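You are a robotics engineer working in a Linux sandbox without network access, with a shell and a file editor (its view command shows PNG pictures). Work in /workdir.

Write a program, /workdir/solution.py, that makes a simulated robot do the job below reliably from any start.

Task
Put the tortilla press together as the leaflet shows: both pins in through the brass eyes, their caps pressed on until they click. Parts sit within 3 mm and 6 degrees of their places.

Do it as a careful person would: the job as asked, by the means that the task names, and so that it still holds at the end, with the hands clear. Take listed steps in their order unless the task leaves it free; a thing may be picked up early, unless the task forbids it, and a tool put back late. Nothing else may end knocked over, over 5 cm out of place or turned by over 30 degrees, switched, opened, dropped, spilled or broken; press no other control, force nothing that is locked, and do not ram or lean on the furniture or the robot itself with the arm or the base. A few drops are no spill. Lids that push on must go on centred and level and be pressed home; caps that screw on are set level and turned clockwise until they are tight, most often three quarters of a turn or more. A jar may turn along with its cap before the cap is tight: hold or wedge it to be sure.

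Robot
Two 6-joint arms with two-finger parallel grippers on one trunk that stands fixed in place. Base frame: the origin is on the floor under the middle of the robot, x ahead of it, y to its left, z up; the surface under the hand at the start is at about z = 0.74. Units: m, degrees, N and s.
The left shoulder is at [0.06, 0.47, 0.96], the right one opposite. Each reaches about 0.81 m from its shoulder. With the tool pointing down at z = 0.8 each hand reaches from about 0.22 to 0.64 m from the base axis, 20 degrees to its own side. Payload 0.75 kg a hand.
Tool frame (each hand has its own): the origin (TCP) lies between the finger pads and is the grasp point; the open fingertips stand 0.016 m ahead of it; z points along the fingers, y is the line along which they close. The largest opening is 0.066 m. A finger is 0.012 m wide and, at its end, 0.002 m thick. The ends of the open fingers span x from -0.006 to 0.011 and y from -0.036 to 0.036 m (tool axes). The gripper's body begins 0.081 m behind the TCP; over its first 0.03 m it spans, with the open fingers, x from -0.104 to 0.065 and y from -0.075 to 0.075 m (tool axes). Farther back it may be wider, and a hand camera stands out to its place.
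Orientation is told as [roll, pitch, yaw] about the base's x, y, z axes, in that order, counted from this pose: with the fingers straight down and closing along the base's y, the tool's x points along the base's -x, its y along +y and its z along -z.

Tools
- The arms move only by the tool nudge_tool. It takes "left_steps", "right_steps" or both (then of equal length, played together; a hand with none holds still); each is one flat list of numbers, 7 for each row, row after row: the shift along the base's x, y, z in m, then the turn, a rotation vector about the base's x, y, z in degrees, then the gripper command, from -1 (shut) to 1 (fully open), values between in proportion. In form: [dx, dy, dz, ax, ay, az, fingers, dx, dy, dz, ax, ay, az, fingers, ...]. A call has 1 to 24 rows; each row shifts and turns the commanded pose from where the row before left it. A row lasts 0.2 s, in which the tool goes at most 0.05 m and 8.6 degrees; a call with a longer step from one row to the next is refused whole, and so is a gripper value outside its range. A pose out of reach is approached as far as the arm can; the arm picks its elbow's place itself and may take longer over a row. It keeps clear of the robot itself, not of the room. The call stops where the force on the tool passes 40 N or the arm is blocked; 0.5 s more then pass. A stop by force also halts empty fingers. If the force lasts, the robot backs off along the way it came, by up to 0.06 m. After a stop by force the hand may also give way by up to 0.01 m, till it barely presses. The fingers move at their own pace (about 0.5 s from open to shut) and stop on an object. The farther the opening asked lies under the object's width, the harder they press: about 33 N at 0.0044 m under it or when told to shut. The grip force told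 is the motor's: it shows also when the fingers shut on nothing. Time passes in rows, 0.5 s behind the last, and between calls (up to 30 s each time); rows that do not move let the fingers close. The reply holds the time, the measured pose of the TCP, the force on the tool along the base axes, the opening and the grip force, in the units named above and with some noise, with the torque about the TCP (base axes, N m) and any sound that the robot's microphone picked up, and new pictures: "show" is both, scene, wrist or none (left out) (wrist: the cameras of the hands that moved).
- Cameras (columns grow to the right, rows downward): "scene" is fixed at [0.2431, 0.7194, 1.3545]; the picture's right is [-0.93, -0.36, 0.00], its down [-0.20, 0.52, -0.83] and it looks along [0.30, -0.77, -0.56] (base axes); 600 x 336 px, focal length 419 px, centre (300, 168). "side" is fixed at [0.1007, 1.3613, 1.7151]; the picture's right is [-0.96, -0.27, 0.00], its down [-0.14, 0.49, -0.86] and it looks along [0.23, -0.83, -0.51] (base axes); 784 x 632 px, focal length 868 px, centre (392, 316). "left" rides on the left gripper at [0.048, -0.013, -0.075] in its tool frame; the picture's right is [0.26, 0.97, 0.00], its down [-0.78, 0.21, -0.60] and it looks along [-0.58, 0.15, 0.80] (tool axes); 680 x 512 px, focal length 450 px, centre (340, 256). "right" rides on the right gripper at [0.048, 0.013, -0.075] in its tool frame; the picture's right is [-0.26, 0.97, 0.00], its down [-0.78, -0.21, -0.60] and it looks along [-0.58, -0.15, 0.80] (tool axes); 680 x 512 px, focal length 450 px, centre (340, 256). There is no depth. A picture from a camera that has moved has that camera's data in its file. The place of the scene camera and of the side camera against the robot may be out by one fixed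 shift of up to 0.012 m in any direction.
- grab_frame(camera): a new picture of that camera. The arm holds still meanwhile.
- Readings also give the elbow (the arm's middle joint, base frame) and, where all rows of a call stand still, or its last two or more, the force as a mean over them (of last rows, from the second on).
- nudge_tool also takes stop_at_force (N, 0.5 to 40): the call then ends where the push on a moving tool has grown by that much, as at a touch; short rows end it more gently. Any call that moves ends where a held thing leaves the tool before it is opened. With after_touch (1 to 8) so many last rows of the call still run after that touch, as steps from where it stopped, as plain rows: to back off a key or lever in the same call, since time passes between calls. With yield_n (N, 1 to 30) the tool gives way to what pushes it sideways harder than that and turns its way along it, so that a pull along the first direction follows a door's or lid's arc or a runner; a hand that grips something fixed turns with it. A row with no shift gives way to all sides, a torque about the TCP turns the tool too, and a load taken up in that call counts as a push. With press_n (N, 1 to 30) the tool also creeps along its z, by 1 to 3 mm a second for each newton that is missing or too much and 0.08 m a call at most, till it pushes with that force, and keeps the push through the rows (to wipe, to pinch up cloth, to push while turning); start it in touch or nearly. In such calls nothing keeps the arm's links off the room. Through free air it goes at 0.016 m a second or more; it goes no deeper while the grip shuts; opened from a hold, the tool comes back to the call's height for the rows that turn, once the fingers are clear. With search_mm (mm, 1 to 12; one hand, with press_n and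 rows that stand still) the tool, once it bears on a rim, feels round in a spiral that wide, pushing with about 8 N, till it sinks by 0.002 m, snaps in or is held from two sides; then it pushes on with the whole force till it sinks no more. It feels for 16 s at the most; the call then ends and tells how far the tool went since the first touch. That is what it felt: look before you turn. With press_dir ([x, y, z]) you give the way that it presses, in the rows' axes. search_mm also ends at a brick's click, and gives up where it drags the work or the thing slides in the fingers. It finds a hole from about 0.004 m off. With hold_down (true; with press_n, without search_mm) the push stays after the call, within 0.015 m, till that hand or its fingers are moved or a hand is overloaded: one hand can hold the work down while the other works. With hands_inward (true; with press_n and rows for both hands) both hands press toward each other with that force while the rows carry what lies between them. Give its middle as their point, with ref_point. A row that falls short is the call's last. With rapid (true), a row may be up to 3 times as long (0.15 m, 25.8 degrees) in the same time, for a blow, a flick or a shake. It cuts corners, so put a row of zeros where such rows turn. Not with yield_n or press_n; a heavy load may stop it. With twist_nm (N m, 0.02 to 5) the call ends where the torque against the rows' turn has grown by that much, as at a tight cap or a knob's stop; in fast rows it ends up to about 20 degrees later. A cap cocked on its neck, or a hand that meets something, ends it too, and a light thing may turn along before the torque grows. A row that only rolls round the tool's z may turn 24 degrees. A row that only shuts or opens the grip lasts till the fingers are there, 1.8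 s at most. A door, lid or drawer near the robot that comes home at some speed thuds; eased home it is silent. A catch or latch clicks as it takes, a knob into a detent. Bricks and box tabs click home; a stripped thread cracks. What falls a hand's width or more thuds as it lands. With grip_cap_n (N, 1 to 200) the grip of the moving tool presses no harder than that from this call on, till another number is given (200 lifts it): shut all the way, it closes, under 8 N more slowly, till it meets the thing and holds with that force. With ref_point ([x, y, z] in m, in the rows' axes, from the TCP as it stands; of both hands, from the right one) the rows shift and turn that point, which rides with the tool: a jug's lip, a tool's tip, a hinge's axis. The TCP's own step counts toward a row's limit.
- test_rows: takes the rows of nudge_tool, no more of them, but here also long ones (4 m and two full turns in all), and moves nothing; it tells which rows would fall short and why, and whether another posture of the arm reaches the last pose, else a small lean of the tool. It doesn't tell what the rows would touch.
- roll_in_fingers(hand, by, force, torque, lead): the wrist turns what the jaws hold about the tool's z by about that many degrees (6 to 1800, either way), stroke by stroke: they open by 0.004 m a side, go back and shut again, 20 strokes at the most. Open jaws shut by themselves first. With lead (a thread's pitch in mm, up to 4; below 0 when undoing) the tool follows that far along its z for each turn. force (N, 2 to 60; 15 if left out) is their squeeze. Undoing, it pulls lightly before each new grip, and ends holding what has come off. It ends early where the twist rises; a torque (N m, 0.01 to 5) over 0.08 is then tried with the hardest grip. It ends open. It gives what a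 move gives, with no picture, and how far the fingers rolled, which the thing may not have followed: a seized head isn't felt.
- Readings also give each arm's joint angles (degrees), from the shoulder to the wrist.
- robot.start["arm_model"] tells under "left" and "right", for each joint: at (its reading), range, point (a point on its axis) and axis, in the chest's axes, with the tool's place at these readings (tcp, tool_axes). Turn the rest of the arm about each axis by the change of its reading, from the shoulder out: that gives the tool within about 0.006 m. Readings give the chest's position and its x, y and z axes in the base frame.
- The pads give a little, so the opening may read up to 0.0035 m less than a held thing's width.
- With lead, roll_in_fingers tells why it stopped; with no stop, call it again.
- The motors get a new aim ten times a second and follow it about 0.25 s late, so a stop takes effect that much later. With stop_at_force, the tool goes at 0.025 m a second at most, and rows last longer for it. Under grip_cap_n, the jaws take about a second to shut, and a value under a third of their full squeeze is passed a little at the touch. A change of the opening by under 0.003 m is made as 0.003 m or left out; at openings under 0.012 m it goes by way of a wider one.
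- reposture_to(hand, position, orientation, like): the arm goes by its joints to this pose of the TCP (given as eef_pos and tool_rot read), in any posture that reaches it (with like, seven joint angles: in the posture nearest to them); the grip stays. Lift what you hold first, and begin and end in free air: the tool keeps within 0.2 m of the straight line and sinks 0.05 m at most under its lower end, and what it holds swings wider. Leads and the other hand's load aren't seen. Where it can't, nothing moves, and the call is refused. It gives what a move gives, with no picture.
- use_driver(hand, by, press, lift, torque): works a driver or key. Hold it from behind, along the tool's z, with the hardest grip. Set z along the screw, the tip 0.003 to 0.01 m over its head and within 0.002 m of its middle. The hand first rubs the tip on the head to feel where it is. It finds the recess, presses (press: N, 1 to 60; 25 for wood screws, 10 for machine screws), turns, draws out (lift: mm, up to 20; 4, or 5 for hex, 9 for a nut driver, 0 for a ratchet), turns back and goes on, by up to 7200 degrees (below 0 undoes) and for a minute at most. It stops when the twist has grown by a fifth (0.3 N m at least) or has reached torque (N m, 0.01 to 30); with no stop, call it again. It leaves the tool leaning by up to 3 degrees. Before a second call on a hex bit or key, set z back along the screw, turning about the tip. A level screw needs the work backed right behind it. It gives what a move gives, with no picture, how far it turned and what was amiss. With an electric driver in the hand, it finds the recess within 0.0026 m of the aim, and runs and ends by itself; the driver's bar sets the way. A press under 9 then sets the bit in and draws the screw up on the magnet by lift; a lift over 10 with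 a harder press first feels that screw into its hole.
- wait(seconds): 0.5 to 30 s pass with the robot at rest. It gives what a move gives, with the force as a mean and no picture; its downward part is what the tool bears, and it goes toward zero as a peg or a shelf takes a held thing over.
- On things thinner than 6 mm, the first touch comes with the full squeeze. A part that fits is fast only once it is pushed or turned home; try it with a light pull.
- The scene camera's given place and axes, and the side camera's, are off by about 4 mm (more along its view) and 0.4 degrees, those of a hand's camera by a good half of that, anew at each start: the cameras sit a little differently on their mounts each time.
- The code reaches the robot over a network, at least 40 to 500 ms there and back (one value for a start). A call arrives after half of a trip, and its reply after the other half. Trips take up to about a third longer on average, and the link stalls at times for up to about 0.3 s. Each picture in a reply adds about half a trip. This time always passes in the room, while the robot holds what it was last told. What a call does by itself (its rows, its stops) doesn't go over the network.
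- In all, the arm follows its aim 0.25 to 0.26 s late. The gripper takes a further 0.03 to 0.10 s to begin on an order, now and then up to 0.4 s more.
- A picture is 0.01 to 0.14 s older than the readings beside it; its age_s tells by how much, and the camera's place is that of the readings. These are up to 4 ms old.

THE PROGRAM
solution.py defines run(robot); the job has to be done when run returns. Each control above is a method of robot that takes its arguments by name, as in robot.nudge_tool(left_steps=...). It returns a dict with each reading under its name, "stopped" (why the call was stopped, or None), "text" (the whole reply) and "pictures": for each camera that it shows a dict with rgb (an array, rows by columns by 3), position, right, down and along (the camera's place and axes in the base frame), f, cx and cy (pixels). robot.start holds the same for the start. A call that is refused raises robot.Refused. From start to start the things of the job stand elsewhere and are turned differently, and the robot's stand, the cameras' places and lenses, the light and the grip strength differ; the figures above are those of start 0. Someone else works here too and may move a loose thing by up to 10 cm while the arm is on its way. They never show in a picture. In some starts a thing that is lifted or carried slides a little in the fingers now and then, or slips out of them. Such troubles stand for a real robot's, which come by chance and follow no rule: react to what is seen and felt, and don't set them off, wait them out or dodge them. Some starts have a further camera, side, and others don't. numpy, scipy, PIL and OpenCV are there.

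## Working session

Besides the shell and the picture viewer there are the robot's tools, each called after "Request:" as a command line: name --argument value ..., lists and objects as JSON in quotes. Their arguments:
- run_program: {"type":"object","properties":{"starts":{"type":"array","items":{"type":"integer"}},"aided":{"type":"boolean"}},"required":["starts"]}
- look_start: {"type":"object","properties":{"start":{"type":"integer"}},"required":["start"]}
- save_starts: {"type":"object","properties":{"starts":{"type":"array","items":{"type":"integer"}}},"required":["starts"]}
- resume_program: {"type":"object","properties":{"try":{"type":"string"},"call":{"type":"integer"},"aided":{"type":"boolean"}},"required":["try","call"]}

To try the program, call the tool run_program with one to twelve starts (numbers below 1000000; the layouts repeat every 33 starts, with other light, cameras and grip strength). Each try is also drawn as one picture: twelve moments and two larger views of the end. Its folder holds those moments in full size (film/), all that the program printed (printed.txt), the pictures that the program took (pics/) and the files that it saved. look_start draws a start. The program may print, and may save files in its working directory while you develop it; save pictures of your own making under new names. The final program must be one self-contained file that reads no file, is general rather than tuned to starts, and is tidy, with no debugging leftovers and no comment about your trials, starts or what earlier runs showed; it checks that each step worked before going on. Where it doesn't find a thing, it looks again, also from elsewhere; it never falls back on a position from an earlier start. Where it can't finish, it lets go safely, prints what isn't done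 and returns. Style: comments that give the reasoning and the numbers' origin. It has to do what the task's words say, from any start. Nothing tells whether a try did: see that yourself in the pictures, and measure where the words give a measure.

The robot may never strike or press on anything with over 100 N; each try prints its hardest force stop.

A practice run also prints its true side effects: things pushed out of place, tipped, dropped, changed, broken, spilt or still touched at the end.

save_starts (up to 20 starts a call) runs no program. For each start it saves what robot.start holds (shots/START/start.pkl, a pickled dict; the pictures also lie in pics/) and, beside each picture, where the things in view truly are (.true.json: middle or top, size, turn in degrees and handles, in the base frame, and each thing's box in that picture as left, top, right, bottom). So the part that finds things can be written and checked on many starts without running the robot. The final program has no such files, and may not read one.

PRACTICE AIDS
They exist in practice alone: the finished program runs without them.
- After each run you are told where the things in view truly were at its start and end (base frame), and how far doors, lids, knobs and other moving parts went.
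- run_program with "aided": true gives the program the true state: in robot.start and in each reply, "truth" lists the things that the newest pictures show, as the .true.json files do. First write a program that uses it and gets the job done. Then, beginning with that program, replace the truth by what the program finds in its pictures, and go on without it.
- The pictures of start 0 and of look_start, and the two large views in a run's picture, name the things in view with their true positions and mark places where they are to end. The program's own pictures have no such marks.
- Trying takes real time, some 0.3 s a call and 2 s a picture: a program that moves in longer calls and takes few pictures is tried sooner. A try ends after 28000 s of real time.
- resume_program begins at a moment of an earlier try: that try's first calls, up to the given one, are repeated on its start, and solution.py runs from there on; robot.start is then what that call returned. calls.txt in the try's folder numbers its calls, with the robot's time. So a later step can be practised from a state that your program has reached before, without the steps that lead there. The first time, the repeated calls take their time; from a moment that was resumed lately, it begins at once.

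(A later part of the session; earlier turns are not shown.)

Request:
run_program --starts '[220,221,222,223,224,225,226,227,228,229,230,231]'

```text
start 220: the program ran to its end; ended at 1117 s after 548 calls; force stops 0; side effects: none; picture: runs/028_start220/film.png
truly, at the start (base frame, m): press base middle [0.488, 0.02, 0.805], turned 0.0 degrees; top plate middle [0.545, 0.287, 0.772], turned 10.0 degrees; brass wear block middle [0.692, -0.271, 0.766], turned -125.0 degrees; walnut lever middle [0.415, -0.261, 0.765], turned 18.0 degrees; red-headed pivot pin middle [0.584, -0.251, 0.762], turned 174.0 degrees; red-headed pivot pin middle [0.509, -0.253, 0.762], turned 174.0 degrees; red pin cap middle [0.424, 0.278, 0.762], turned 176.0 degrees; red pin cap middle [0.427, 0.188, 0.762], turned 176.0 degrees; grey prep board middle [0.552, 0.011, 0.752], turned -88.0 degrees
truly, at the end (base frame, m): press base middle [0.46, -0.004, 0.804], turned -91.0 degrees; top plate middle [0.475, -0.006, 0.796], turned -90.0 degrees; brass wear block middle [0.51, -0.006, 0.818], turned -91.0 degrees; walnut lever middle [0.478, -0.006, 0.844], turned -92.0 degrees; red-headed pivot pin middle [0.563, -0.009, 0.805], turned -179.0 degrees; red-headed pivot pin middle [0.36, -0.006, 0.842], turned -179.0 degrees; red pin cap middle [0.36, 0.039, 0.842], turned -3.0 degrees; red pin cap middle [0.564, 0.036, 0.805], turned -179.0 degrees
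truly, parts that move: brown carton right wall turns from 90 (shut) to 0 (open) degrees: 2 at the start, 2 to 2 on the way, 2 at the end; brown carton right bottom flap turns from 90 (shut) to 0 (open) degrees: -0 at the start, -0 to -0 on the way, -0 at the end; brown carton back wall turns from 90 (shut) to 0 (open) degrees: 178 at the start, 178 to 178 on the way, 178 at the end; brown carton back top flap turns from 90 (shut) to 0 (open) degrees: 0 at the start, 0 to 0 on the way, 0 at the end; brown carton back bottom flap turns from 90 (shut) to 0 (open) degrees: 0 at the start, 0 to 0 on the way, 0 at the end
The press is assembled.

start 221: the program ran to its end; ended at 1241 s after 623 calls; force stops 0; side effects: none; picture: runs/028_start221/film.png
truly, at the start (base frame, m): press base middle [0.503, 0.042, 0.805], turned 85.0 degrees; top plate middle [0.567, 0.306, 0.772], turned -113.0 degrees; brass wear block middle [0.699, -0.141, 0.752], turned -174.0 degrees; walnut lever middle [0.515, -0.099, 0.765], turned -92.0 degrees; red-headed pivot pin middle [0.533, -0.212, 0.762], turned 170.0 degrees; red-headed pivot pin middle [0.458, -0.21, 0.762], turned 170.0 degrees; red pin cap middle [0.403, 0.324, 0.762], turned 173.0 degrees; red pin cap middle [0.401, 0.234, 0.762], turned 173.0 degrees; grey prep board middle [0.516, 0.051, 0.752], turned -92.0 degrees
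truly, at the end (base frame, m): press base middle [0.427, 0.008, 0.804], turned 92.0 degrees; top plate middle [0.412, 0.008, 0.795], turned 92.0 degrees; brass wear block middle [0.377, 0.006, 0.816], turned 92.0 degrees; walnut lever middle [0.408, 0.007, 0.844], turned 92.0 degrees; red-headed pivot pin middle [0.526, 0.015, 0.846], turned -179.0 degrees; red-headed pivot pin middle [0.323, 0.008, 0.801], turned 3.0 degrees; red pin cap middle [0.528, -0.03, 0.846], turned -178.0 degrees; red pin cap middle [0.325, -0.038, 0.801], turned -179.0 degrees
truly, parts that move: brown carton right bottom flap turns from 90 (shut) to 0 (open) degrees: -0 at the start, -0 to -0 on the way, -0 at the end; brown carton right wall turns from 90 (shut) to 0 (open) degrees: 2 at the start, 2 to 2 on the way, 2 at the end
The press is assembled.

start 222: the program ran to its end; ended at 1959 s after 420 calls; force stops 0; side effects: none; picture: runs/028_start222/film.png
truly, at the start (base frame, m): press base middle [0.485, 0.019, 0.805], turned -92.0 degrees; top plate middle [0.476, 0.282, 0.772], turned 6.0 degrees; brass wear block middle [0.612, -0.275, 0.766], turned -166.0 degrees; walnut lever middle [0.458, -0.13, 0.765], turned -92.0 degrees; red-headed pivot pin middle [0.475, -0.244, 0.762], turned 170.0 degrees; red-headed pivot pin middle [0.4, -0.241, 0.762], turned 170.0 degrees; red pin cap middle [0.349, 0.294, 0.762], turned 173.0 degrees; red pin cap middle [0.346, 0.204, 0.762], turned 173.0 degrees; grey prep board middle [0.46, 0.02, 0.752], turned -92.0 degrees; press leaflet middle [0.762, 0.077, 0.873], turned -90.0 degrees
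truly, at the end (base frame, m): press base middle [0.43, 0.023, 0.805], turned -88.0 degrees; top plate middle [0.445, 0.022, 0.797], turned -87.0 degrees; brass wear block middle [0.481, 0.024, 0.819], turned 93.0 degrees; walnut lever middle [0.462, -0.083, 0.765], turned -86.0 degrees; red-headed pivot pin middle [0.533, 0.023, 0.804], turned -177.0 degrees; red-headed pivot pin middle [0.401, -0.241, 0.762], turned 170.0 degrees; red pin cap middle [0.349, 0.294, 0.762], turned 173.0 degrees; red pin cap middle [0.532, 0.069, 0.804], turned -177.0 degrees; red tape gun middle [0.524, 0.569, 0.769], turned 10.0 degrees
Trouble: stopped in row 6 (right hand): the held thing left the tool; the commanded pose is now the measured one.
Trouble: no hand can bring the lever to its place.
Trouble: no hand can bring the lever to its place.
Trouble: no hand can bring the lever to its place.
Trouble: no hand can bring the lever to its place.
Trouble: no hand can bring the lever to its place.
Trouble: no hand can bring the lever to its place.
Trouble: no hand can bring the lever to its place.
Not done: lever, lever pin, lever cap.

start 223: the program ran to its end; ended at 1058 s after 516 calls; force stops 0; side effects: none; picture: runs/028_start223/film.png
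truly, at the start (base frame, m): press base middle [0.477, -0.09, 0.805], turned -89.0 degrees; top plate middle [0.486, 0.184, 0.772], turned -151.0 degrees; brass wear block middle [0.637, -0.387, 0.754], turned -153.0 degrees; walnut lever middle [0.316, -0.284, 0.765], turned 178.0 degrees; red-headed pivot pin middle [0.48, -0.353, 0.762], turned 172.0 degrees; red-headed pivot pin middle [0.405, -0.354, 0.762], turned 172.0 degrees; red pin cap middle [0.329, 0.178, 0.762], turned 175.0 degrees; red pin cap middle [0.33, 0.088, 0.762], turned 175.0 degrees; grey prep board middle [0.452, -0.091, 0.752], turned -89.0 degrees
truly, at the end (base frame, m): press base middle [0.419, 0.002, 0.805], turned -92.0 degrees; top plate middle [0.434, 0.001, 0.797], turned -91.0 degrees; brass wear block middle [0.469, 0.0, 0.819], turned -92.0 degrees; walnut lever middle [0.437, 0.001, 0.846], turned -92.0 degrees; red-headed pivot pin middle [0.522, -0.004, 0.804], turned 179.0 degrees; red-headed pivot pin middle [0.319, 0.002, 0.845], turned 179.0 degrees; red pin cap middle [0.32, 0.047, 0.845], turned -157.0 degrees; red pin cap middle [0.523, 0.041, 0.804], turned 179.0 degrees; brown carton back bottom flap middle [0.361, 0.625, 0.751], turned to 0.0 degrees (shut 90.0, open 0.0); red tape gun middle [0.524, 0.419, 0.769], turned 10.0 degrees; brown carton back wall middle [0.45, 0.625, 0.751], turned to 178.0 degrees (shut 90.0, open 0.0); brown carton back top flap middle [0.539, 0.625, 0.751], turned to 0.0 degrees (shut 90.0, open 0.0)
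truly, parts that move: brown carton back bottom flap turns from 90 (shut) to 0 (open) degrees: 0 at the start, 0 to 0 on the way, 0 at the end; brown carton back top flap turns from 90 (shut) to 0 (open) degrees: 0 at the start, 0 to 0 on the way, 0 at the end; brown carton back wall turns from 90 (shut) to 0 (open) degrees: 178 at the start, 178 to 178 on the way, 178 at the end; brown carton right bottom flap turns from 90 (shut) to 0 (open) degrees: -0 at the start, -0 to -0 on the way, -0 at the end; brown carton right wall turns from 90 (shut) to 0 (open) degrees: 2 at the start, 2 to 2 on the way, 2 at the end
The press is assembled.

start 224: the program ran to its end; ended at 1049 s after 578 calls; force stops 0; side effects: none; picture: runs/028_start224/film.png
truly, at the start (base frame, m): press base middle [0.473, -0.036, 0.805], turned -89.0 degrees; top plate middle [0.516, 0.222, 0.772], turned 22.0 degrees; brass wear block middle [0.569, -0.341, 0.766], turned -58.0 degrees; walnut lever middle [0.417, -0.218, 0.765], turned -85.0 degrees; red-headed pivot pin middle [0.478, -0.299, 0.762], turned 173.0 degrees; red-headed pivot pin middle [0.403, -0.3, 0.762], turned 173.0 degrees; red pin cap middle [0.324, 0.231, 0.762], turned 176.0 degrees; red pin cap middle [0.325, 0.141, 0.762], turned 176.0 degrees; grey prep board middle [0.448, -0.036, 0.752], turned -89.0 degrees
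truly, at the end (base frame, m): press base middle [0.421, -0.024, 0.805], turned -92.0 degrees; top plate middle [0.436, -0.026, 0.797], turned -91.0 degrees; brass wear block middle [0.471, -0.027, 0.819], turned -91.0 degrees; walnut lever middle [0.439, -0.024, 0.846], turned -92.0 degrees; red-headed pivot pin middle [0.524, -0.031, 0.804], turned 179.0 degrees; red-headed pivot pin middle [0.321, -0.025, 0.845], turned -25.0 degrees; red pin cap middle [0.322, 0.02, 0.846], turned -7.0 degrees; red pin cap middle [0.525, 0.014, 0.804], turned 178.0 degrees; brown carton right bottom flap middle [0.365, 0.64, 0.744], turned to -0.0 degrees (shut 90.0, open 0.0); red tape gun middle [0.524, 0.469, 0.769], turned 10.0 degrees; brown carton back bottom flap middle [0.361, 0.675, 0.751], turned to 0.0 degrees (shut 90.0, open 0.0); brown carton right wall middle [0.45, 0.64, 0.744], turned to 2.0 degrees (shut 90.0, open 0.0); brown carton back wall middle [0.45, 0.675, 0.751], turned to 178.0 degrees (shut 90.0, open 0.0)
truly, parts that move: brown carton right bottom flap turns from 90 (shut) to 0 (open) degrees: -0 at the start, -0 to -0 on the way, -0 at the end; brown carton back bottom flap turns from 90 (shut) to 0 (open) degrees: 0 at the start, 0 to 0 on the way, 0 at the end; brown carton right wall turns from 90 (shut) to 0 (open) degrees: 2 at the start, 2 to 2 on the way, 2 at the end; brown carton back wall turns from 90 (shut) to 0 (open) degrees: 178 at the start, 178 to 178 on the way, 178 at the end; brown carton right top flap turns from 90 (shut) to 0 (open) degrees: -0 at the start, -0 to -0 on the way, -0 at the end; brown carton back top flap turns from 90 (shut) to 0 (open) degrees: 0 at the start, 0 to 0 on the way, 0 at the end
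Trouble: the lever is not home.
The press is assembled.

start 225: the program ran to its end; ended at 1011 s after 554 calls; force stops 0; side effects: none; picture: runs/028_start225/film.png
truly, at the start (base frame, m): press base middle [0.49, -0.019, 0.805], turned -71.0 degrees; top plate middle [0.489, 0.272, 0.772], turned 163.0 degrees; brass wear block middle [0.619, -0.186, 0.766], turned -23.0 degrees; walnut lever middle [0.308, -0.025, 0.765], turned -4.0 degrees; red-headed pivot pin middle [0.483, -0.249, 0.762], turned 173.0 degrees; red-headed pivot pin middle [0.408, -0.25, 0.762], turned 173.0 degrees; red pin cap middle [0.328, 0.281, 0.762], turned 176.0 degrees; red pin cap middle [0.329, 0.191, 0.762], turned 176.0 degrees; grey prep board middle [0.453, 0.013, 0.752], turned -89.0 degrees
truly, at the end (base frame, m): press base middle [0.434, 0.0, 0.805], turned -91.0 degrees; top plate middle [0.449, 0.0, 0.797], turned -92.0 degrees; brass wear block middle [0.484, -0.001, 0.819], turned -93.0 degrees; walnut lever middle [0.452, 0.002, 0.846], turned -91.0 degrees; red-headed pivot pin middle [0.537, -0.006, 0.804], turned 179.0 degrees; red-headed pivot pin middle [0.334, -0.001, 0.845], turned -5.0 degrees; red pin cap middle [0.335, 0.044, 0.846], turned -2.0 degrees; red pin cap middle [0.538, 0.039, 0.804], turned 179.0 degrees; red tape gun middle [0.524, 0.519, 0.769], turned 10.0 degrees; brown carton right bottom flap middle [0.365, 0.69, 0.744], turned to -0.0 degrees (shut 90.0, open 0.0); brown carton back bottom flap middle [0.361, 0.725, 0.751], turned to 0.0 degrees (shut 90.0, open 0.0); brown carton right wall middle [0.45, 0.69, 0.744], turned to 2.0 degrees (shut 90.0, open 0.0)
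truly, parts that move: brown carton right bottom flap turns from 90 (shut) to 0 (open) degrees: -0 at the start, -0 to -0 on the way, -0 at the end; brown carton back bottom flap turns from 90 (shut) to 0 (open) degrees: 0 at the start, 0 to 0 on the way, 0 at the end; brown carton right wall turns from 90 (shut) to 0 (open) degrees: 2 at the start, 2 to 2 on the way, 2 at the end; brown carton back wall turns from 90 (shut) to 0 (open) degrees: 178 at the start, 178 to 178 on the way, 178 at the end; brown carton back top flap turns from 90 (shut) to 0 (open) degrees: 0 at the start, 0 to 0 on the way, 0 at the end
Trouble: stopped in row 7 (right hand): the held thing left the tool; the commanded pose is now the measured one.
The press is assembled.

start 226: the program ran to its end; ended at 872 s after 464 calls; force stops 0; side effects: none; picture: runs/028_start226/film.png
truly, at the start (base frame, m): press base middle [0.427, 0.007, 0.805], turned -90.0 degrees; top plate middle [0.447, 0.232, 0.772], turned -90.0 degrees; brass wear block middle [0.484, -0.289, 0.766], turned -42.0 degrees; walnut lever middle [0.405, -0.143, 0.765], turned -90.0 degrees; red-headed pivot pin middle [0.427, -0.255, 0.762], turned 172.0 degrees; red-headed pivot pin middle [0.352, -0.255, 0.762], turned 172.0 degrees; red pin cap middle [0.282, 0.277, 0.762], turned 175.0 degrees; red pin cap middle [0.282, 0.187, 0.762], turned 175.0 degrees; grey prep board middle [0.402, 0.007, 0.752], turned -90.0 degrees; press leaflet middle [0.692, 0.014, 0.873], turned -87.0 degrees
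truly, at the end (base frame, m): press base middle [0.428, 0.01, 0.805], turned -90.0 degrees; top plate middle [0.443, 0.009, 0.797], turned -90.0 degrees; brass wear block middle [0.479, 0.009, 0.819], turned -90.0 degrees; walnut lever middle [0.447, 0.01, 0.846], turned -90.0 degrees; red-headed pivot pin middle [0.531, 0.006, 0.804], turned -180.0 degrees; red-headed pivot pin middle [0.328, 0.006, 0.845], turned -176.0 degrees; red pin cap middle [0.328, 0.051, 0.845], turned -2.0 degrees; red pin cap middle [0.531, 0.052, 0.804], turned -180.0 degrees; red tape gun middle [0.474, 0.519, 0.769], turned 10.0 degrees
truly, parts that move: brown carton back bottom flap turns from 90 (shut) to 0 (open) degrees: 0 at the start, 0 to 0 on the way, 0 at the end; brown carton back wall turns from 90 (shut) to 0 (open) degrees: 178 at the start, 178 to 178 on the way, 178 at the end; brown carton right bottom flap turns from 90 (shut) to 0 (open) degrees: -0 at the start, -0 to -0 on the way, -0 at the end
The press is assembled.

start 227: the program ran to its end; ended at 934 s after 506 calls; force stops 0; side effects: none; picture: runs/028_start227/film.png
truly, at the start (base frame, m): press base middle [0.483, -0.045, 0.805], turned -88.0 degrees; top plate middle [0.535, 0.209, 0.772], turned 89.0 degrees; brass wear block middle [0.547, -0.242, 0.766], turned 67.0 degrees; walnut lever middle [0.468, -0.196, 0.765], turned -88.0 degrees; red-headed pivot pin middle [0.495, -0.308, 0.762], turned 174.0 degrees; red-headed pivot pin middle [0.42, -0.311, 0.762], turned 174.0 degrees; red pin cap middle [0.327, 0.219, 0.762], turned 177.0 degrees; red pin cap middle [0.331, 0.129, 0.762], turned 177.0 degrees; grey prep board middle [0.458, -0.046,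 0.752], turned -88.0 degrees
truly, at the end (base frame, m): press base middle [0.43, 0.002, 0.805], turned -91.0 degrees; top plate middle [0.445, 0.001, 0.797], turned -90.0 degrees; brass wear block middle [0.48, 0.001, 0.819], turned 89.0 degrees; walnut lever middle [0.449, 0.003, 0.846], turned -91.0 degrees; red-headed pivot pin middle [0.533, -0.004, 0.804], turned -180.0 degrees; red-headed pivot pin middle [0.33, 0.0, 0.845], turned 179.0 degrees; red pin cap middle [0.331, 0.045, 0.845], turned -1.0 degrees; red pin cap middle [0.534, 0.042, 0.805], turned -179.0 degrees; red tape gun middle [0.524, 0.469, 0.769], turned 10.0 degrees
truly, parts that move: brown carton back wall turns from 90 (shut) to 0 (open) degrees: 178 at the start, 178 to 178 on the way, 178 at the end; brown carton back bottom flap turns from 90 (shut) to 0 (open) degrees: 0 at the start, 0 to 0 on the way, 0 at the end; brown carton right bottom flap turns from 90 (shut) to 0 (open) degrees: -0 at the start, -0 to -0 on the way, -0 at the end
The press is assembled.

start 228: the program ran to its end; ended at 943 s after 526 calls; force stops 0; side effects: none; picture: runs/028_start228/film.png
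truly, at the start (base frame, m): press base middle [0.435, -0.048, 0.805], turned -90.0 degrees; top plate middle [0.459, 0.18, 0.772], turned 15.0 degrees; brass wear block middle [0.523, -0.369, 0.766], turned -74.0 degrees; walnut lever middle [0.302, -0.324, 0.765], turned -169.0 degrees; red-headed pivot pin middle [0.436, -0.311, 0.762], turned 172.0 degrees; red-headed pivot pin middle [0.361, -0.311, 0.762], turned 172.0 degrees; red pin cap middle [0.289, 0.221, 0.762], turned 175.0 degrees; red pin cap middle [0.29, 0.131, 0.762], turned 175.0 degrees; grey prep board middle [0.41, -0.048, 0.752], turned -90.0 degrees; press leaflet middle [0.752, -0.044, 0.873], turned -72.0 degrees
truly, at the end (base frame, m): press base middle [0.429, -0.013, 0.805], turned -95.0 degrees; top plate middle [0.444, -0.016, 0.797], turned -95.0 degrees; brass wear block middle [0.479, -0.018, 0.819], turned 85.0 degrees; walnut lever middle [0.447, -0.013, 0.846], turned -95.0 degrees; red-headed pivot pin middle [0.531, -0.026, 0.804], turned 176.0 degrees; red-headed pivot pin middle [0.329, -0.008, 0.845], turned 175.0 degrees; red pin cap middle [0.333, 0.037, 0.845], turned 175.0 degrees; red pin cap middle [0.535, 0.019, 0.804], turned 175.0 degrees; red tape gun middle [0.474, 0.469, 0.769], turned 10.0 degrees; brown carton right bottom flap middle [0.315, 0.64, 0.744], turned to -0.0 degrees (shut 90.0, open 0.0); brown carton right wall middle [0.4, 0.64, 0.744], turned to 2.0 degrees (shut 90.0, open 0.0); brown carton back bottom flap middle [0.311, 0.675, 0.751], turned to 0.0 degrees (shut 90.0, open 0.0); brown carton back wall middle [0.4, 0.675, 0.751], turned to 178.0 degrees (shut 90.0, open 0.0)
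truly, parts that move: brown carton right bottom flap turns from 90 (shut) to 0 (open) degrees: -0 at the start, -0 to -0 on the way, -0 at the end; brown carton right wall turns from 90 (shut) to 0 (open) degrees: 2 at the start, 2 to 2 on the way, 2 at the end; brown carton back bottom flap turns from 90 (shut) to 0 (open) degrees: 0 at the start, 0 to 0 on the way, 0 at the end; brown carton back wall turns from 90 (shut) to 0 (open) degrees: 178 at the start, 178 to 178 on the way, 178 at the end
The press is assembled.

start 229: the program ran to its end; ended at 952 s after 493 calls; force stops 0; side effects: none; picture: runs/028_start229/film.png
truly, at the start (base frame, m): press base middle [0.534, 0.026, 0.805], turned -89.0 degrees; top plate middle [0.569, 0.27, 0.772], turned -178.0 degrees; brass wear block middle [0.675, -0.19, 0.766], turned 55.0 degrees; walnut lever middle [0.354, -0.2, 0.765], turned -175.0 degrees; red-headed pivot pin middle [0.537, -0.237, 0.762], turned 173.0 degrees; red-headed pivot pin middle [0.462, -0.238, 0.762], turned 173.0 degrees; red pin cap middle [0.385, 0.294, 0.762], turned 175.0 degrees; red pin cap middle [0.386, 0.204, 0.762], turned 175.0 degrees; grey prep board middle [0.509, 0.025, 0.752], turned -89.0 degrees
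truly, at the end (base frame, m): press base middle [0.423, 0.002, 0.804], turned -90.0 degrees; top plate middle [0.438, 0.001, 0.796], turned -89.0 degrees; brass wear block middle [0.472, 0.002, 0.818], turned 91.0 degrees; walnut lever middle [0.441, 0.001, 0.844], turned -91.0 degrees; red-headed pivot pin middle [0.526, -0.001, 0.804], turned -180.0 degrees; red-headed pivot pin middle [0.322, -0.002, 0.842], turned -178.0 degrees; red pin cap middle [0.322, 0.044, 0.842], turned -177.0 degrees; red pin cap middle [0.526, 0.044, 0.805], turned -180.0 degrees
truly, parts that move: brown carton right bottom flap turns from 90 (shut) to 0 (open) degrees: -0 at the start, -0 to -0 on the way, -0 at the end; brown carton back bottom flap turns from 90 (shut) to 0 (open) degrees: 0 at the start, 0 to 0 on the way, 0 at the end
The press is assembled.

start 230: the program ran to its end; ended at 960 s after 486 calls; force stops 0; side effects: none; picture: runs/028_start230/film.png
truly, at the start (base frame, m): press base middle [0.531, -0.019, 0.805], turned -94.0 degrees; top plate middle [0.585, 0.192, 0.772], turned -98.0 degrees; brass wear block middle [0.666, -0.322, 0.766], turned -125.0 degrees; walnut lever middle [0.354, -0.245, 0.765], turned 9.0 degrees; red-headed pivot pin middle [0.529, -0.297, 0.762], turned 172.0 degrees; red-headed pivot pin middle [0.454, -0.297, 0.762], turned 172.0 degrees; red pin cap middle [0.386, 0.236, 0.762], turned 174.0 degrees; red pin cap middle [0.386, 0.146, 0.762], turned 174.0 degrees; grey prep board middle [0.505, -0.035, 0.752], turned -90.0 degrees
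truly, at the end (base frame, m): press base middle [0.421, -0.014, 0.804], turned -90.0 degrees; top plate middle [0.436, -0.014, 0.796], turned -90.0 degrees; brass wear block middle [0.471, -0.014, 0.818], turned -90.0 degrees; walnut lever middle [0.439, -0.013, 0.844], turned -90.0 degrees; red-headed pivot pin middle [0.524, -0.018, 0.804], turned 180.0 degrees; red-headed pivot pin middle [0.32, -0.017, 0.842], turned 180.0 degrees; red pin cap middle [0.32, 0.028, 0.842], turned 0.0 degrees; red pin cap middle [0.524, 0.027, 0.804], turned 180.0 degrees; red tape gun middle [0.574, 0.469, 0.769], turned 10.0 degrees
truly, parts that move: brown carton right wall turns from 90 (shut) to 0 (open) degrees: 2 at the start, 2 to 2 on the way, 2 at the end; brown carton back bottom flap turns from 90 (shut) to 0 (open) degrees: 0 at the start, 0 to 0 on the way, 0 at the end; brown carton right bottom flap turns from 90 (shut) to 0 (open) degrees: -0 at the start, -0 to -0 on the way, -0 at the end; brown carton back wall turns from 90 (shut) to 0 (open) degrees: 178 at the start, 178 to 178 on the way, 178 at the end
The press is assembled.

start 231: the program ran to its end; ended at 910 s after 452 calls; force stops 0; side effects: none; picture: runs/028_start231/film.png
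truly, at the start (base frame, m): press base middle [0.437, -0.046, 0.805], turned -107.0 degrees; top plate middle [0.548, 0.234, 0.772], turned 179.0 degrees; brass wear block middle [0.597, -0.261, 0.766], turned -54.0 degrees; walnut lever middle [0.467, -0.207, 0.765], turned -88.0 degrees; red-headed pivot pin middle [0.492, -0.319, 0.762], turned 174.0 degrees; red-headed pivot pin middle [0.417, -0.322, 0.762], turned 174.0 degrees; red pin cap middle [0.331, 0.208, 0.762], turned 176.0 degrees; red pin cap middle [0.333, 0.119, 0.762], turned 176.0 degrees; grey prep board middle [0.459, -0.058, 0.752], turned -88.0 degrees
truly, at the end (base frame, m): press base middle [0.431, -0.018, 0.805], turned -93.0 degrees; top plate middle [0.447, -0.02, 0.797], turned -92.0 degrees; brass wear block middle [0.482, -0.021, 0.819], turned -93.0 degrees; walnut lever middle [0.45, -0.019, 0.846], turned -93.0 degrees; red-headed pivot pin middle [0.534, -0.027, 0.804], turned 178.0 degrees; red-headed pivot pin middle [0.331, -0.017, 0.845], turned 178.0 degrees; red pin cap middle [0.334, 0.028, 0.845], turned 177.0 degrees; red pin cap middle [0.536, 0.018, 0.804], turned 177.0 degrees; red tape gun middle [0.524, 0.469, 0.769], turned 10.0 degrees
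truly, parts that move: brown carton back wall turns from 90 (shut) to 0 (open) degrees: 178 at the start, 178 to 178 on the way, 178 at the end; brown carton back bottom flap turns from 90 (shut) to 0 (open) degrees: 0 at the start, 0 to 0 on the way, 0 at the end; brown carton right bottom flap turns from 90 (shut) to 0 (open) degrees: -0 at the start, -0 to -0 on the way, -0 at the end
The press is assembled.
```

View /workdir/runs/028_start222/film.png

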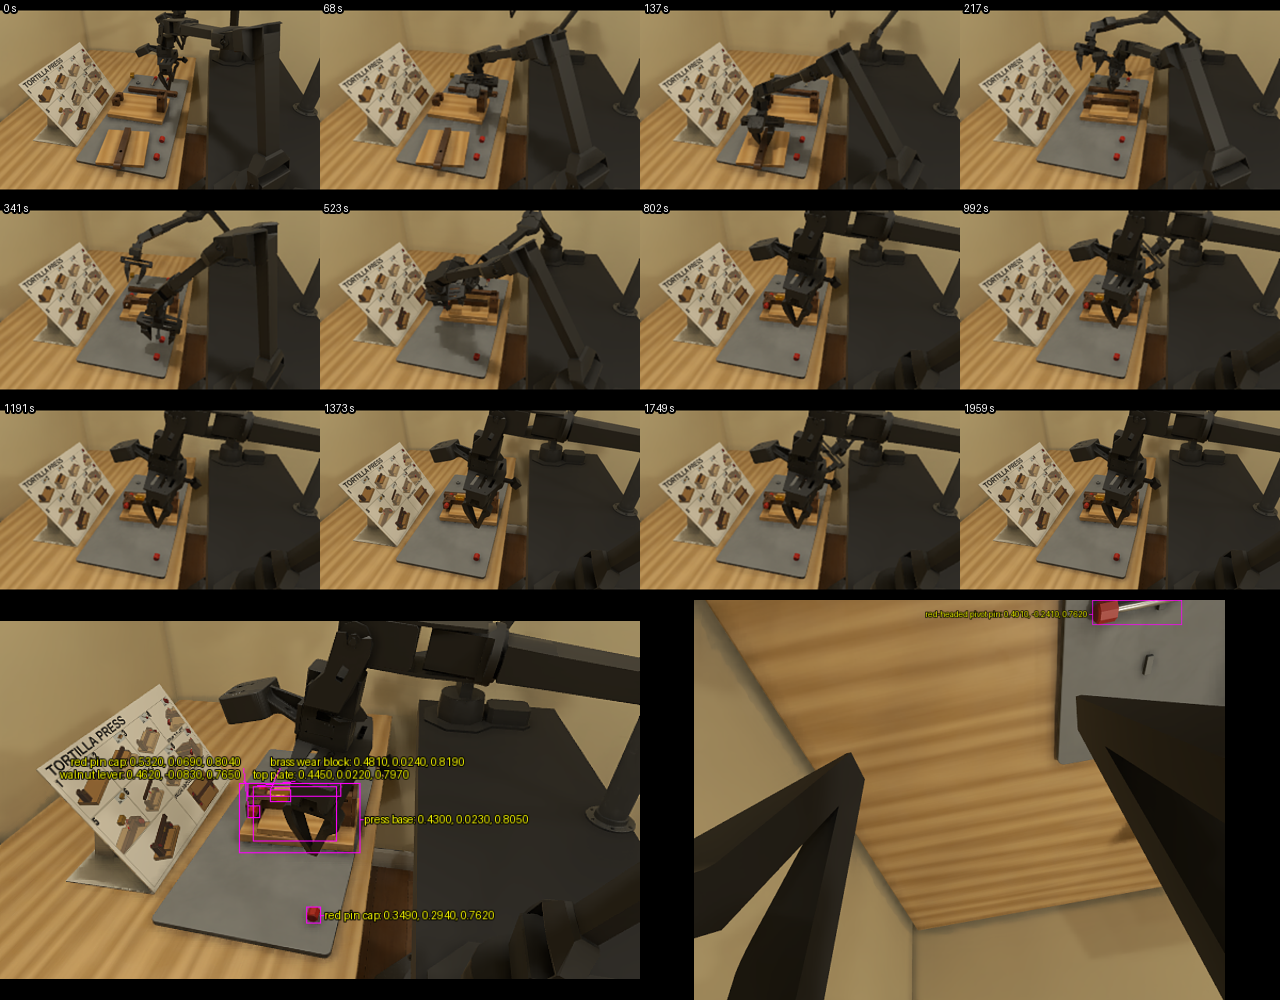

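```bash
cd /workdir; ls runs/028_start222; tail -130 runs/028_start222/calls.txt | cut -c1-150
```

```text
calls.txt
film
film.png
pics
printed.txt
solution.py
291 618.5 s nudge_tool
292 621.4 s nudge_tool
293 627.2 s nudge_tool
294 629.1 s nudge_tool
295 629.5 s grab_frame
296 630.1 s grab_frame
297 663.4 s nudge_tool
298 663.8 s grab_frame
299 681.2 s nudge_tool
300 681.6 s grab_frame
301 703.4 s nudge_tool
302 708.1 s nudge_tool
303 708.5 s grab_frame
304 735.6 s nudge_tool
305 736.0 s grab_frame
306 756.1 s nudge_tool
307 756.5 s grab_frame
308 762.3 s nudge_tool
309 762.6 s grab_frame
310 795.7 s nudge_tool
311 801.5 s nudge_tool
312 805.3 s nudge_tool
313 805.6 s grab_frame
314 806.3 s grab_frame
315 840.7 s nudge_tool
316 841.1 s grab_frame
317 860.9 s nudge_tool
318 861.3 s grab_frame
319 890.1 s nudge_tool
320 894.8 s nudge_tool
321 895.2 s grab_frame
322 929.1 s nudge_tool
323 929.5 s grab_frame
324 952.3 s nudge_tool
325 952.6 s grab_frame
326 958.6 s nudge_tool
327 958.9 s grab_frame
328 992.0 s nudge_tool
329 997.7 s nudge_tool
330 1001.6 s nudge_tool
331 1002.0 s grab_frame
332 1002.5 s grab_frame
333 1037.2 s nudge_tool
334 1037.6 s grab_frame
335 1063.2 s nudge_tool
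336 1063.6 s grab_frame
337 1088.7 s nudge_tool
338 1093.3 s nudge_tool
339 1093.7 s grab_frame
340 1126.4 s nudge_tool
341 1126.7 s grab_frame
342 1145.5 s nudge_tool
343 1146.0 s grab_frame
344 1151.7 s nudge_tool
345 1152.1 s grab_frame
346 1185.2 s nudge_tool
347 1190.9 s nudge_tool
348 1194.8 s nudge_tool
349 1195.2 s grab_frame
350 1195.8 s grab_frame
351 1230.2 s nudge_tool
352 1230.7 s grab_frame
353 1249.2 s nudge_tool
354 1249.6 s grab_frame
355 1271.4 s nudge_tool
356 1276.1 s nudge_tool
357 1276.4 s grab_frame
358 1305.5 s nudge_tool
359 1305.9 s grab_frame
360 1323.5 s nudge_tool
361 1323.9 s grab_frame
362 1329.5 s nudge_tool
363 1329.9 s grab_frame
364 1363.0 s nudge_tool
365 1368.8 s nudge_tool
366 1372.8 s nudge_tool
367 1373.1 s grab_frame
368 1373.7 s grab_frame
369 1408.2 s nudge_tool
370 1408.8 s grab_frame
371 1427.1 s nudge_tool
372 1427.5 s grab_frame
373 1451.1 s nudge_tool
374 1455.8 s nudge_tool
375 1456.2 s grab_frame
376 1490.0 s nudge_tool
377 1490.4 s grab_frame
378 1510.9 s nudge_tool
379 1511.3 s grab_frame
380 1516.9 s nudge_tool
381 1517.3 s grab_frame
382 1550.3 s nudge_tool
383 1556.1 s nudge_tool
384 1560.0 s nudge_tool
385 1560.3 s grab_frame
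386 1560.9 s grab_frame
387 1595.4 s nudge_tool
388 1595.8 s grab_frame
389 1618.1 s nudge_tool
390 1618.5 s grab_frame
391 1642.1 s nudge_tool
392 1646.7 s nudge_tool
393 1647.1 s grab_frame
394 1679.8 s nudge_tool
395 1680.2 s grab_frame
396 1707.2 s nudge_tool
397 1707.5 s grab_frame
398 1713.2 s nudge_tool
399 1713.6 s grab_frame
400 1749.1 s nudge_tool
401 1754.9 s nudge_tool
402 1758.8 s nudge_tool
403 1759.2 s grab_frame
404 1759.7 s grab_frame
405 1794.2 s nudge_tool
406 1794.6 s grab_frame
407 1814.6 s nudge_tool
408 1814.9 s grab_frame
409 1849.0 s nudge_tool
410 1853.9 s nudge_tool
411 1854.3 s grab_frame
412 1886.8 s nudge_tool
413 1887.1 s grab_frame
414 1908.0 s nudge_tool
415 1908.4 s grab_frame
416 1914.3 s nudge_tool
417 1914.7 s grab_frame
418 1949.1 s nudge_tool
419 1955.0 s nudge_tool
420 1958.8 s nudge_tool
```

```bash
cd /workdir && cat src/80_job.py
```

```text
# ------------------------------------------------------------------------ looking and handling

EMPTY = 5.0                             # fingers closer than this hold nothing


class Worker(Rig):
    """Finds things, picks them up and sets them down."""

    def __init__(self, robot):
        super().__init__(robot)
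        self.fixed = [Camera(self.world, name, None, camera_pose(data), spread_of(8, 0.4))
                      for name, data in robot.start["pictures"].items() if name in ("scene", "side")]
        self.earlier = Camera(self.world, "earlier", None, shift(), np.zeros(6))

    def picture(self, camera):
        return Picture(camera, self.robot.grab_frame(camera=camera.name)["pictures"][camera.name])

    def keep(self, picture):
        """Ties a hand's picture to where it was taken, so that it stays of use when the hand moves on."""
        self.earlier.restart(picture.camera, shift(), np.zeros(6))
        self.earlier.attach(None)
        self.earlier.grey, picture.camera = picture.camera.grey, self.earlier

    def look(self, arms, *things):
        pictures = [self.picture(arm.camera) for arm in arms]
        self.world.observe(pictures, [self.world.base, self.world.plate, *things], things)
        return pictures

    def park(self, *arms):
        for arm in arms:
            if travel(arm.joints, PARKED) > 60:
                self.go(arm, [PARKED])

    def watch(self, arms, points, distances, facing=Z, subject=None):
        """Takes the one of the arms that gets the better view to where it sees the points."""
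        views = {arm: viewpoints(arm, points, distances, facing, subject) for arm in arms}
        arm = min(arms, key=lambda arm: views[arm][1])
        arm.opening = OPEN
        self.go(arm, views[arm][0])
        return arm

    def take_stock(self, pictures):
        """Checks on everything that the pictures should show, and looks in them for what is missing."""
        world = self.world
        for picture in pictures:
            picture.camera.balance(picture)
        things = [thing for thing in world.things if not thing.small or pictures[0].camera not in self.fixed]
        world.observe(pictures, things, [thing for thing in things if thing.loose])
        for thing in things:
            if thing.loose and thing.missed:
                world.lose(thing)
        for thing in things:
            # A pin's head looks just like a cap, so the pins have to be known first.
            needed = [] if thing in world.things[:3] else world.pins if thing.kind == "cap" else [world.board]
            if (thing.astray or not thing.known) and all(other.known for other in needed):
                world.find(thing, pictures)

    def survey(self):
        """Looks over the work from afar, which also calibrates both arms, and then piece by piece if need be."""
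        world = self.world
        self.park(*self.arms)
        self.take_stock([self.picture(camera) for camera in self.fixed])
        wide = [(side * x, 20, (125, 170), (380, 520)) for side in (1, -1) for x in (50, 215)]
        close = [(side * x, y, (80, 90), (230, 330)) for side in (1, -1) for x in (70, 210, 350) for y in (-110, 110)]
        for number, (x, y, half, distances) in enumerate(wide + close):
            if number >= len(wide) and not world.missing():
                return
            arm = self.arms[x > 0]
            middle = world.board.pose if world.board.known else shift(480, 0, TABLE) @ turn("z", -90)
            self.park(arm.other)
            patch = grid(*np.outer(half, np.linspace(-1, 1, 5)), [20])
            self.watch([arm], apply(middle @ shift(x, y), patch), distances)
            picture = self.picture(arm.camera)
            arm.see_fingers(picture)
            self.take_stock([picture])

    def view(self, thing, facing):
        """Takes a close picture of a thing with whichever hand is better placed for it."""
        points = apply(thing.pose, thing.skin[::len(thing.skin) // 15])
        near = 130 + 0.6 * np.ptp(thing.skin, axis=0).max()
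        arm = self.watch([arm for arm in self.arms if not arm.held], points, (near, near + 90), facing, thing)
        return self.picture(arm.camera)

    def inspect(self, thing):
        """Looks at a thing from close by. A loose one is found afresh, as its two ends can now be told apart."""
        world, middle = self.world, apply(thing.pose, thing.middle)
        across = 0.8 * (thing.kind in ("cap", "lever")) * unit(thing.pose[:3, 0] * (1, 1, 0))
        pictures, facing = [], [Z + across, Z - across]
        for second in (False, True):
            pictures.append(self.view(thing, facing))
            landmarks = [other for other in world.things[:3] if not other.fallen]
            world.observe(pictures[-1:], landmarks + [thing] * bool(thing.parent), [thing])
            # From one side alone, the block's ways of lying look alike, and a fallen thing's height is unsure.
            telling = second or not (thing.fallen or thing is world.block)
            if thing.seen or (telling and world.find(thing, pictures, nearby=True) and (second or not thing.ambiguous)):
                return
            sides = apply(turn("z", range(0, 360, 30)), (1.3, 0, 1))
            other = angle_between(sides, pictures[0].camera.pose[:3, 3] - middle) > 50
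            facing = sides[other & (abs(sides @ across) >= length(across))]
            if not second:
                self.keep(pictures[0])
        world.lose(thing)
        raise Trouble(f"the {thing.kind} is not where it was")

    def seize(self, arm, thing, grasp, width, tolerance=1.2):
        """Shuts the hand on a thing, aiming by the hand's own camera on the way."""
        planned = thing.pose @ grasp
        arm.opening = min(opening_for(arm, planned, width, obstacles(arm, other_arm=False)) or width + 8, OPEN)
        self.go(arm, [arm.joints_for(backed_off(planned, 60))])
        for distance in (24, 0):
            self.look([arm], thing)
            if not thing.seen or length(difference(thing.pose @ grasp, planned)) > thing.slack:
                thing.slack += 6            # if it is only the pictures that disagree, they will do so again
                raise Trouble(f"the {thing.kind} has moved")
            self.settle(arm, backed_off(thing.pose @ grasp, distance), tolerance)
        self.grip(arm, 0)
        # The pads give, so the opening reads up to 3.5 mm under the width; on a slant it reads more.
        if not width - 5 < arm.width < width + 6:
            raise Trouble(f"the {thing.kind} is not in the fingers")

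    def pick(self, move):
        arm, thing = move.arm, move.thing
        self.park(arm.other)
        self.seize(arm, thing, move.grasp @ move.skew, move.width)
        self.hold(arm, thing, move.grasp)
        self.slide(arm, [shift(z=50) @ arm.tool.pose, shift(z=20) @ backed_off(arm.tool.pose, 35)])
        self.check_hold(arm)

    def hold(self, arm, thing, grasp):
        """From now on the thing goes with the hand, whose pads have centred and squared it."""
        arm.held, thing.fallen = thing, False
        thing.attach(arm.tool)
        thing.local = aligned(thing.local, grasp[:3, 1], Y, apply(grasp, PINCH))
        thing.loosen((1, 3, 1, 3, 2, 3), grasp @ shift(*PINCH))
        A = adjoint(inverse(grasp @ shift(*PINCH)))
        information = A.T @ np.diag(np.array([99, 0.5, 99, 1.5, 99, 1.5]) ** -2.0) @ A
        self.world.measure(thing, arm.tool, information, information @ twist_of(inverse(grasp @ thing.local)))

    def sees_load(self, arm, *watchers):
        """Looks how the held thing lies in the fingers now."""
        thing = arm.held
        if arm.width < EMPTY:
            raise Trouble(f"the {thing.kind} has slipped out of the fingers")
        thing.jolt(0.12)
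        pictures = self.look([arm, *watchers], thing)
        if not thing.seen:
            self.world.find_in_hand(thing, pictures[:1])
        return thing.seen

    def check_hold(self, arm, *watchers):
        """What hangs by the very fingertips has to be set down and taken again."""
        thing = arm.held
        if not self.sees_load(arm, *watchers) or gap(PINCH[None], [(thing.solids, thing.local)]) > -1:
            raise Trouble(f"the {thing.kind} has slipped in the fingers")

    def let_go(self, arm, host=None):
        thing = arm.held
        self.relax(arm)
        if thing:
            thing.attach(host)
            thing.loosen(spread_of(1, 1.5), shift(*thing.middle))
        arm.held = None
        width = round(arm.width)
        self.grip(arm, opening_for(arm, arm.tool.pose, width, obstacles(arm, [thing], other_arm=False)) or width + 12)
        tool = arm.tool.pose
        self.slide(arm, [backed_off(tool, 60), shift(z=45) @ tool, backed_off(tool, 20), tool])

    def put_down(self, arm, place):
        thing = arm.held
        self.go(arm, [arm.joints_for(shift(z=40) @ place @ inverse(thing.local))])
        height = 6 if self.sees_load(arm) else 40
        above = shift(z=height) @ place @ inverse(thing.local)
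        self.settle(arm, above, 2)
        self.creep(arm, above, -Z, height + 8, 1)
        self.let_go(arm)

    def fetch(self, thing, seat):
        """Gets a thing into a hand that can bring it to its seat, by way of resting places if need be."""
        for _ in range(4):
            self.inspect(thing)
            move = Transfer(self.world, thing, seat)
            self.pick(move)
            if move.place is None:
                return move.arm
            self.put_down(move.arm, move.place)
        raise Trouble(f"the {thing.kind} cannot be got into the right grip")

    def free_grasp(self, thing, T):
        """The free hand that can most easily grip a thing at pose T, with the grasp and the width held."""
        tools, widths, fitting = grasps(thing.kind)
        costs = fitting + (T @ tools)[:, 2, 1] ** 2
        options = [(*easiest(arm, T @ tools, widths, costs, obstacles(arm, other_arm=False)), arm)
                   for arm in self.arms if not arm.held]
        best, _, arm = min(options, key=lambda option: option[1])
        if best is None:
            raise Trouble(f"no hand can get at the {thing.kind}")
        return arm, tools[best], widths[best]

    def retake(self, thing):
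        """Takes hold of a pin or cap that is already on its way into its seat."""
        arm, grasp, width = self.free_grasp(thing, thing.pose)
        self.seize(arm, thing, grasp, width)
        self.hold(arm, thing, grasp)
        return arm
```

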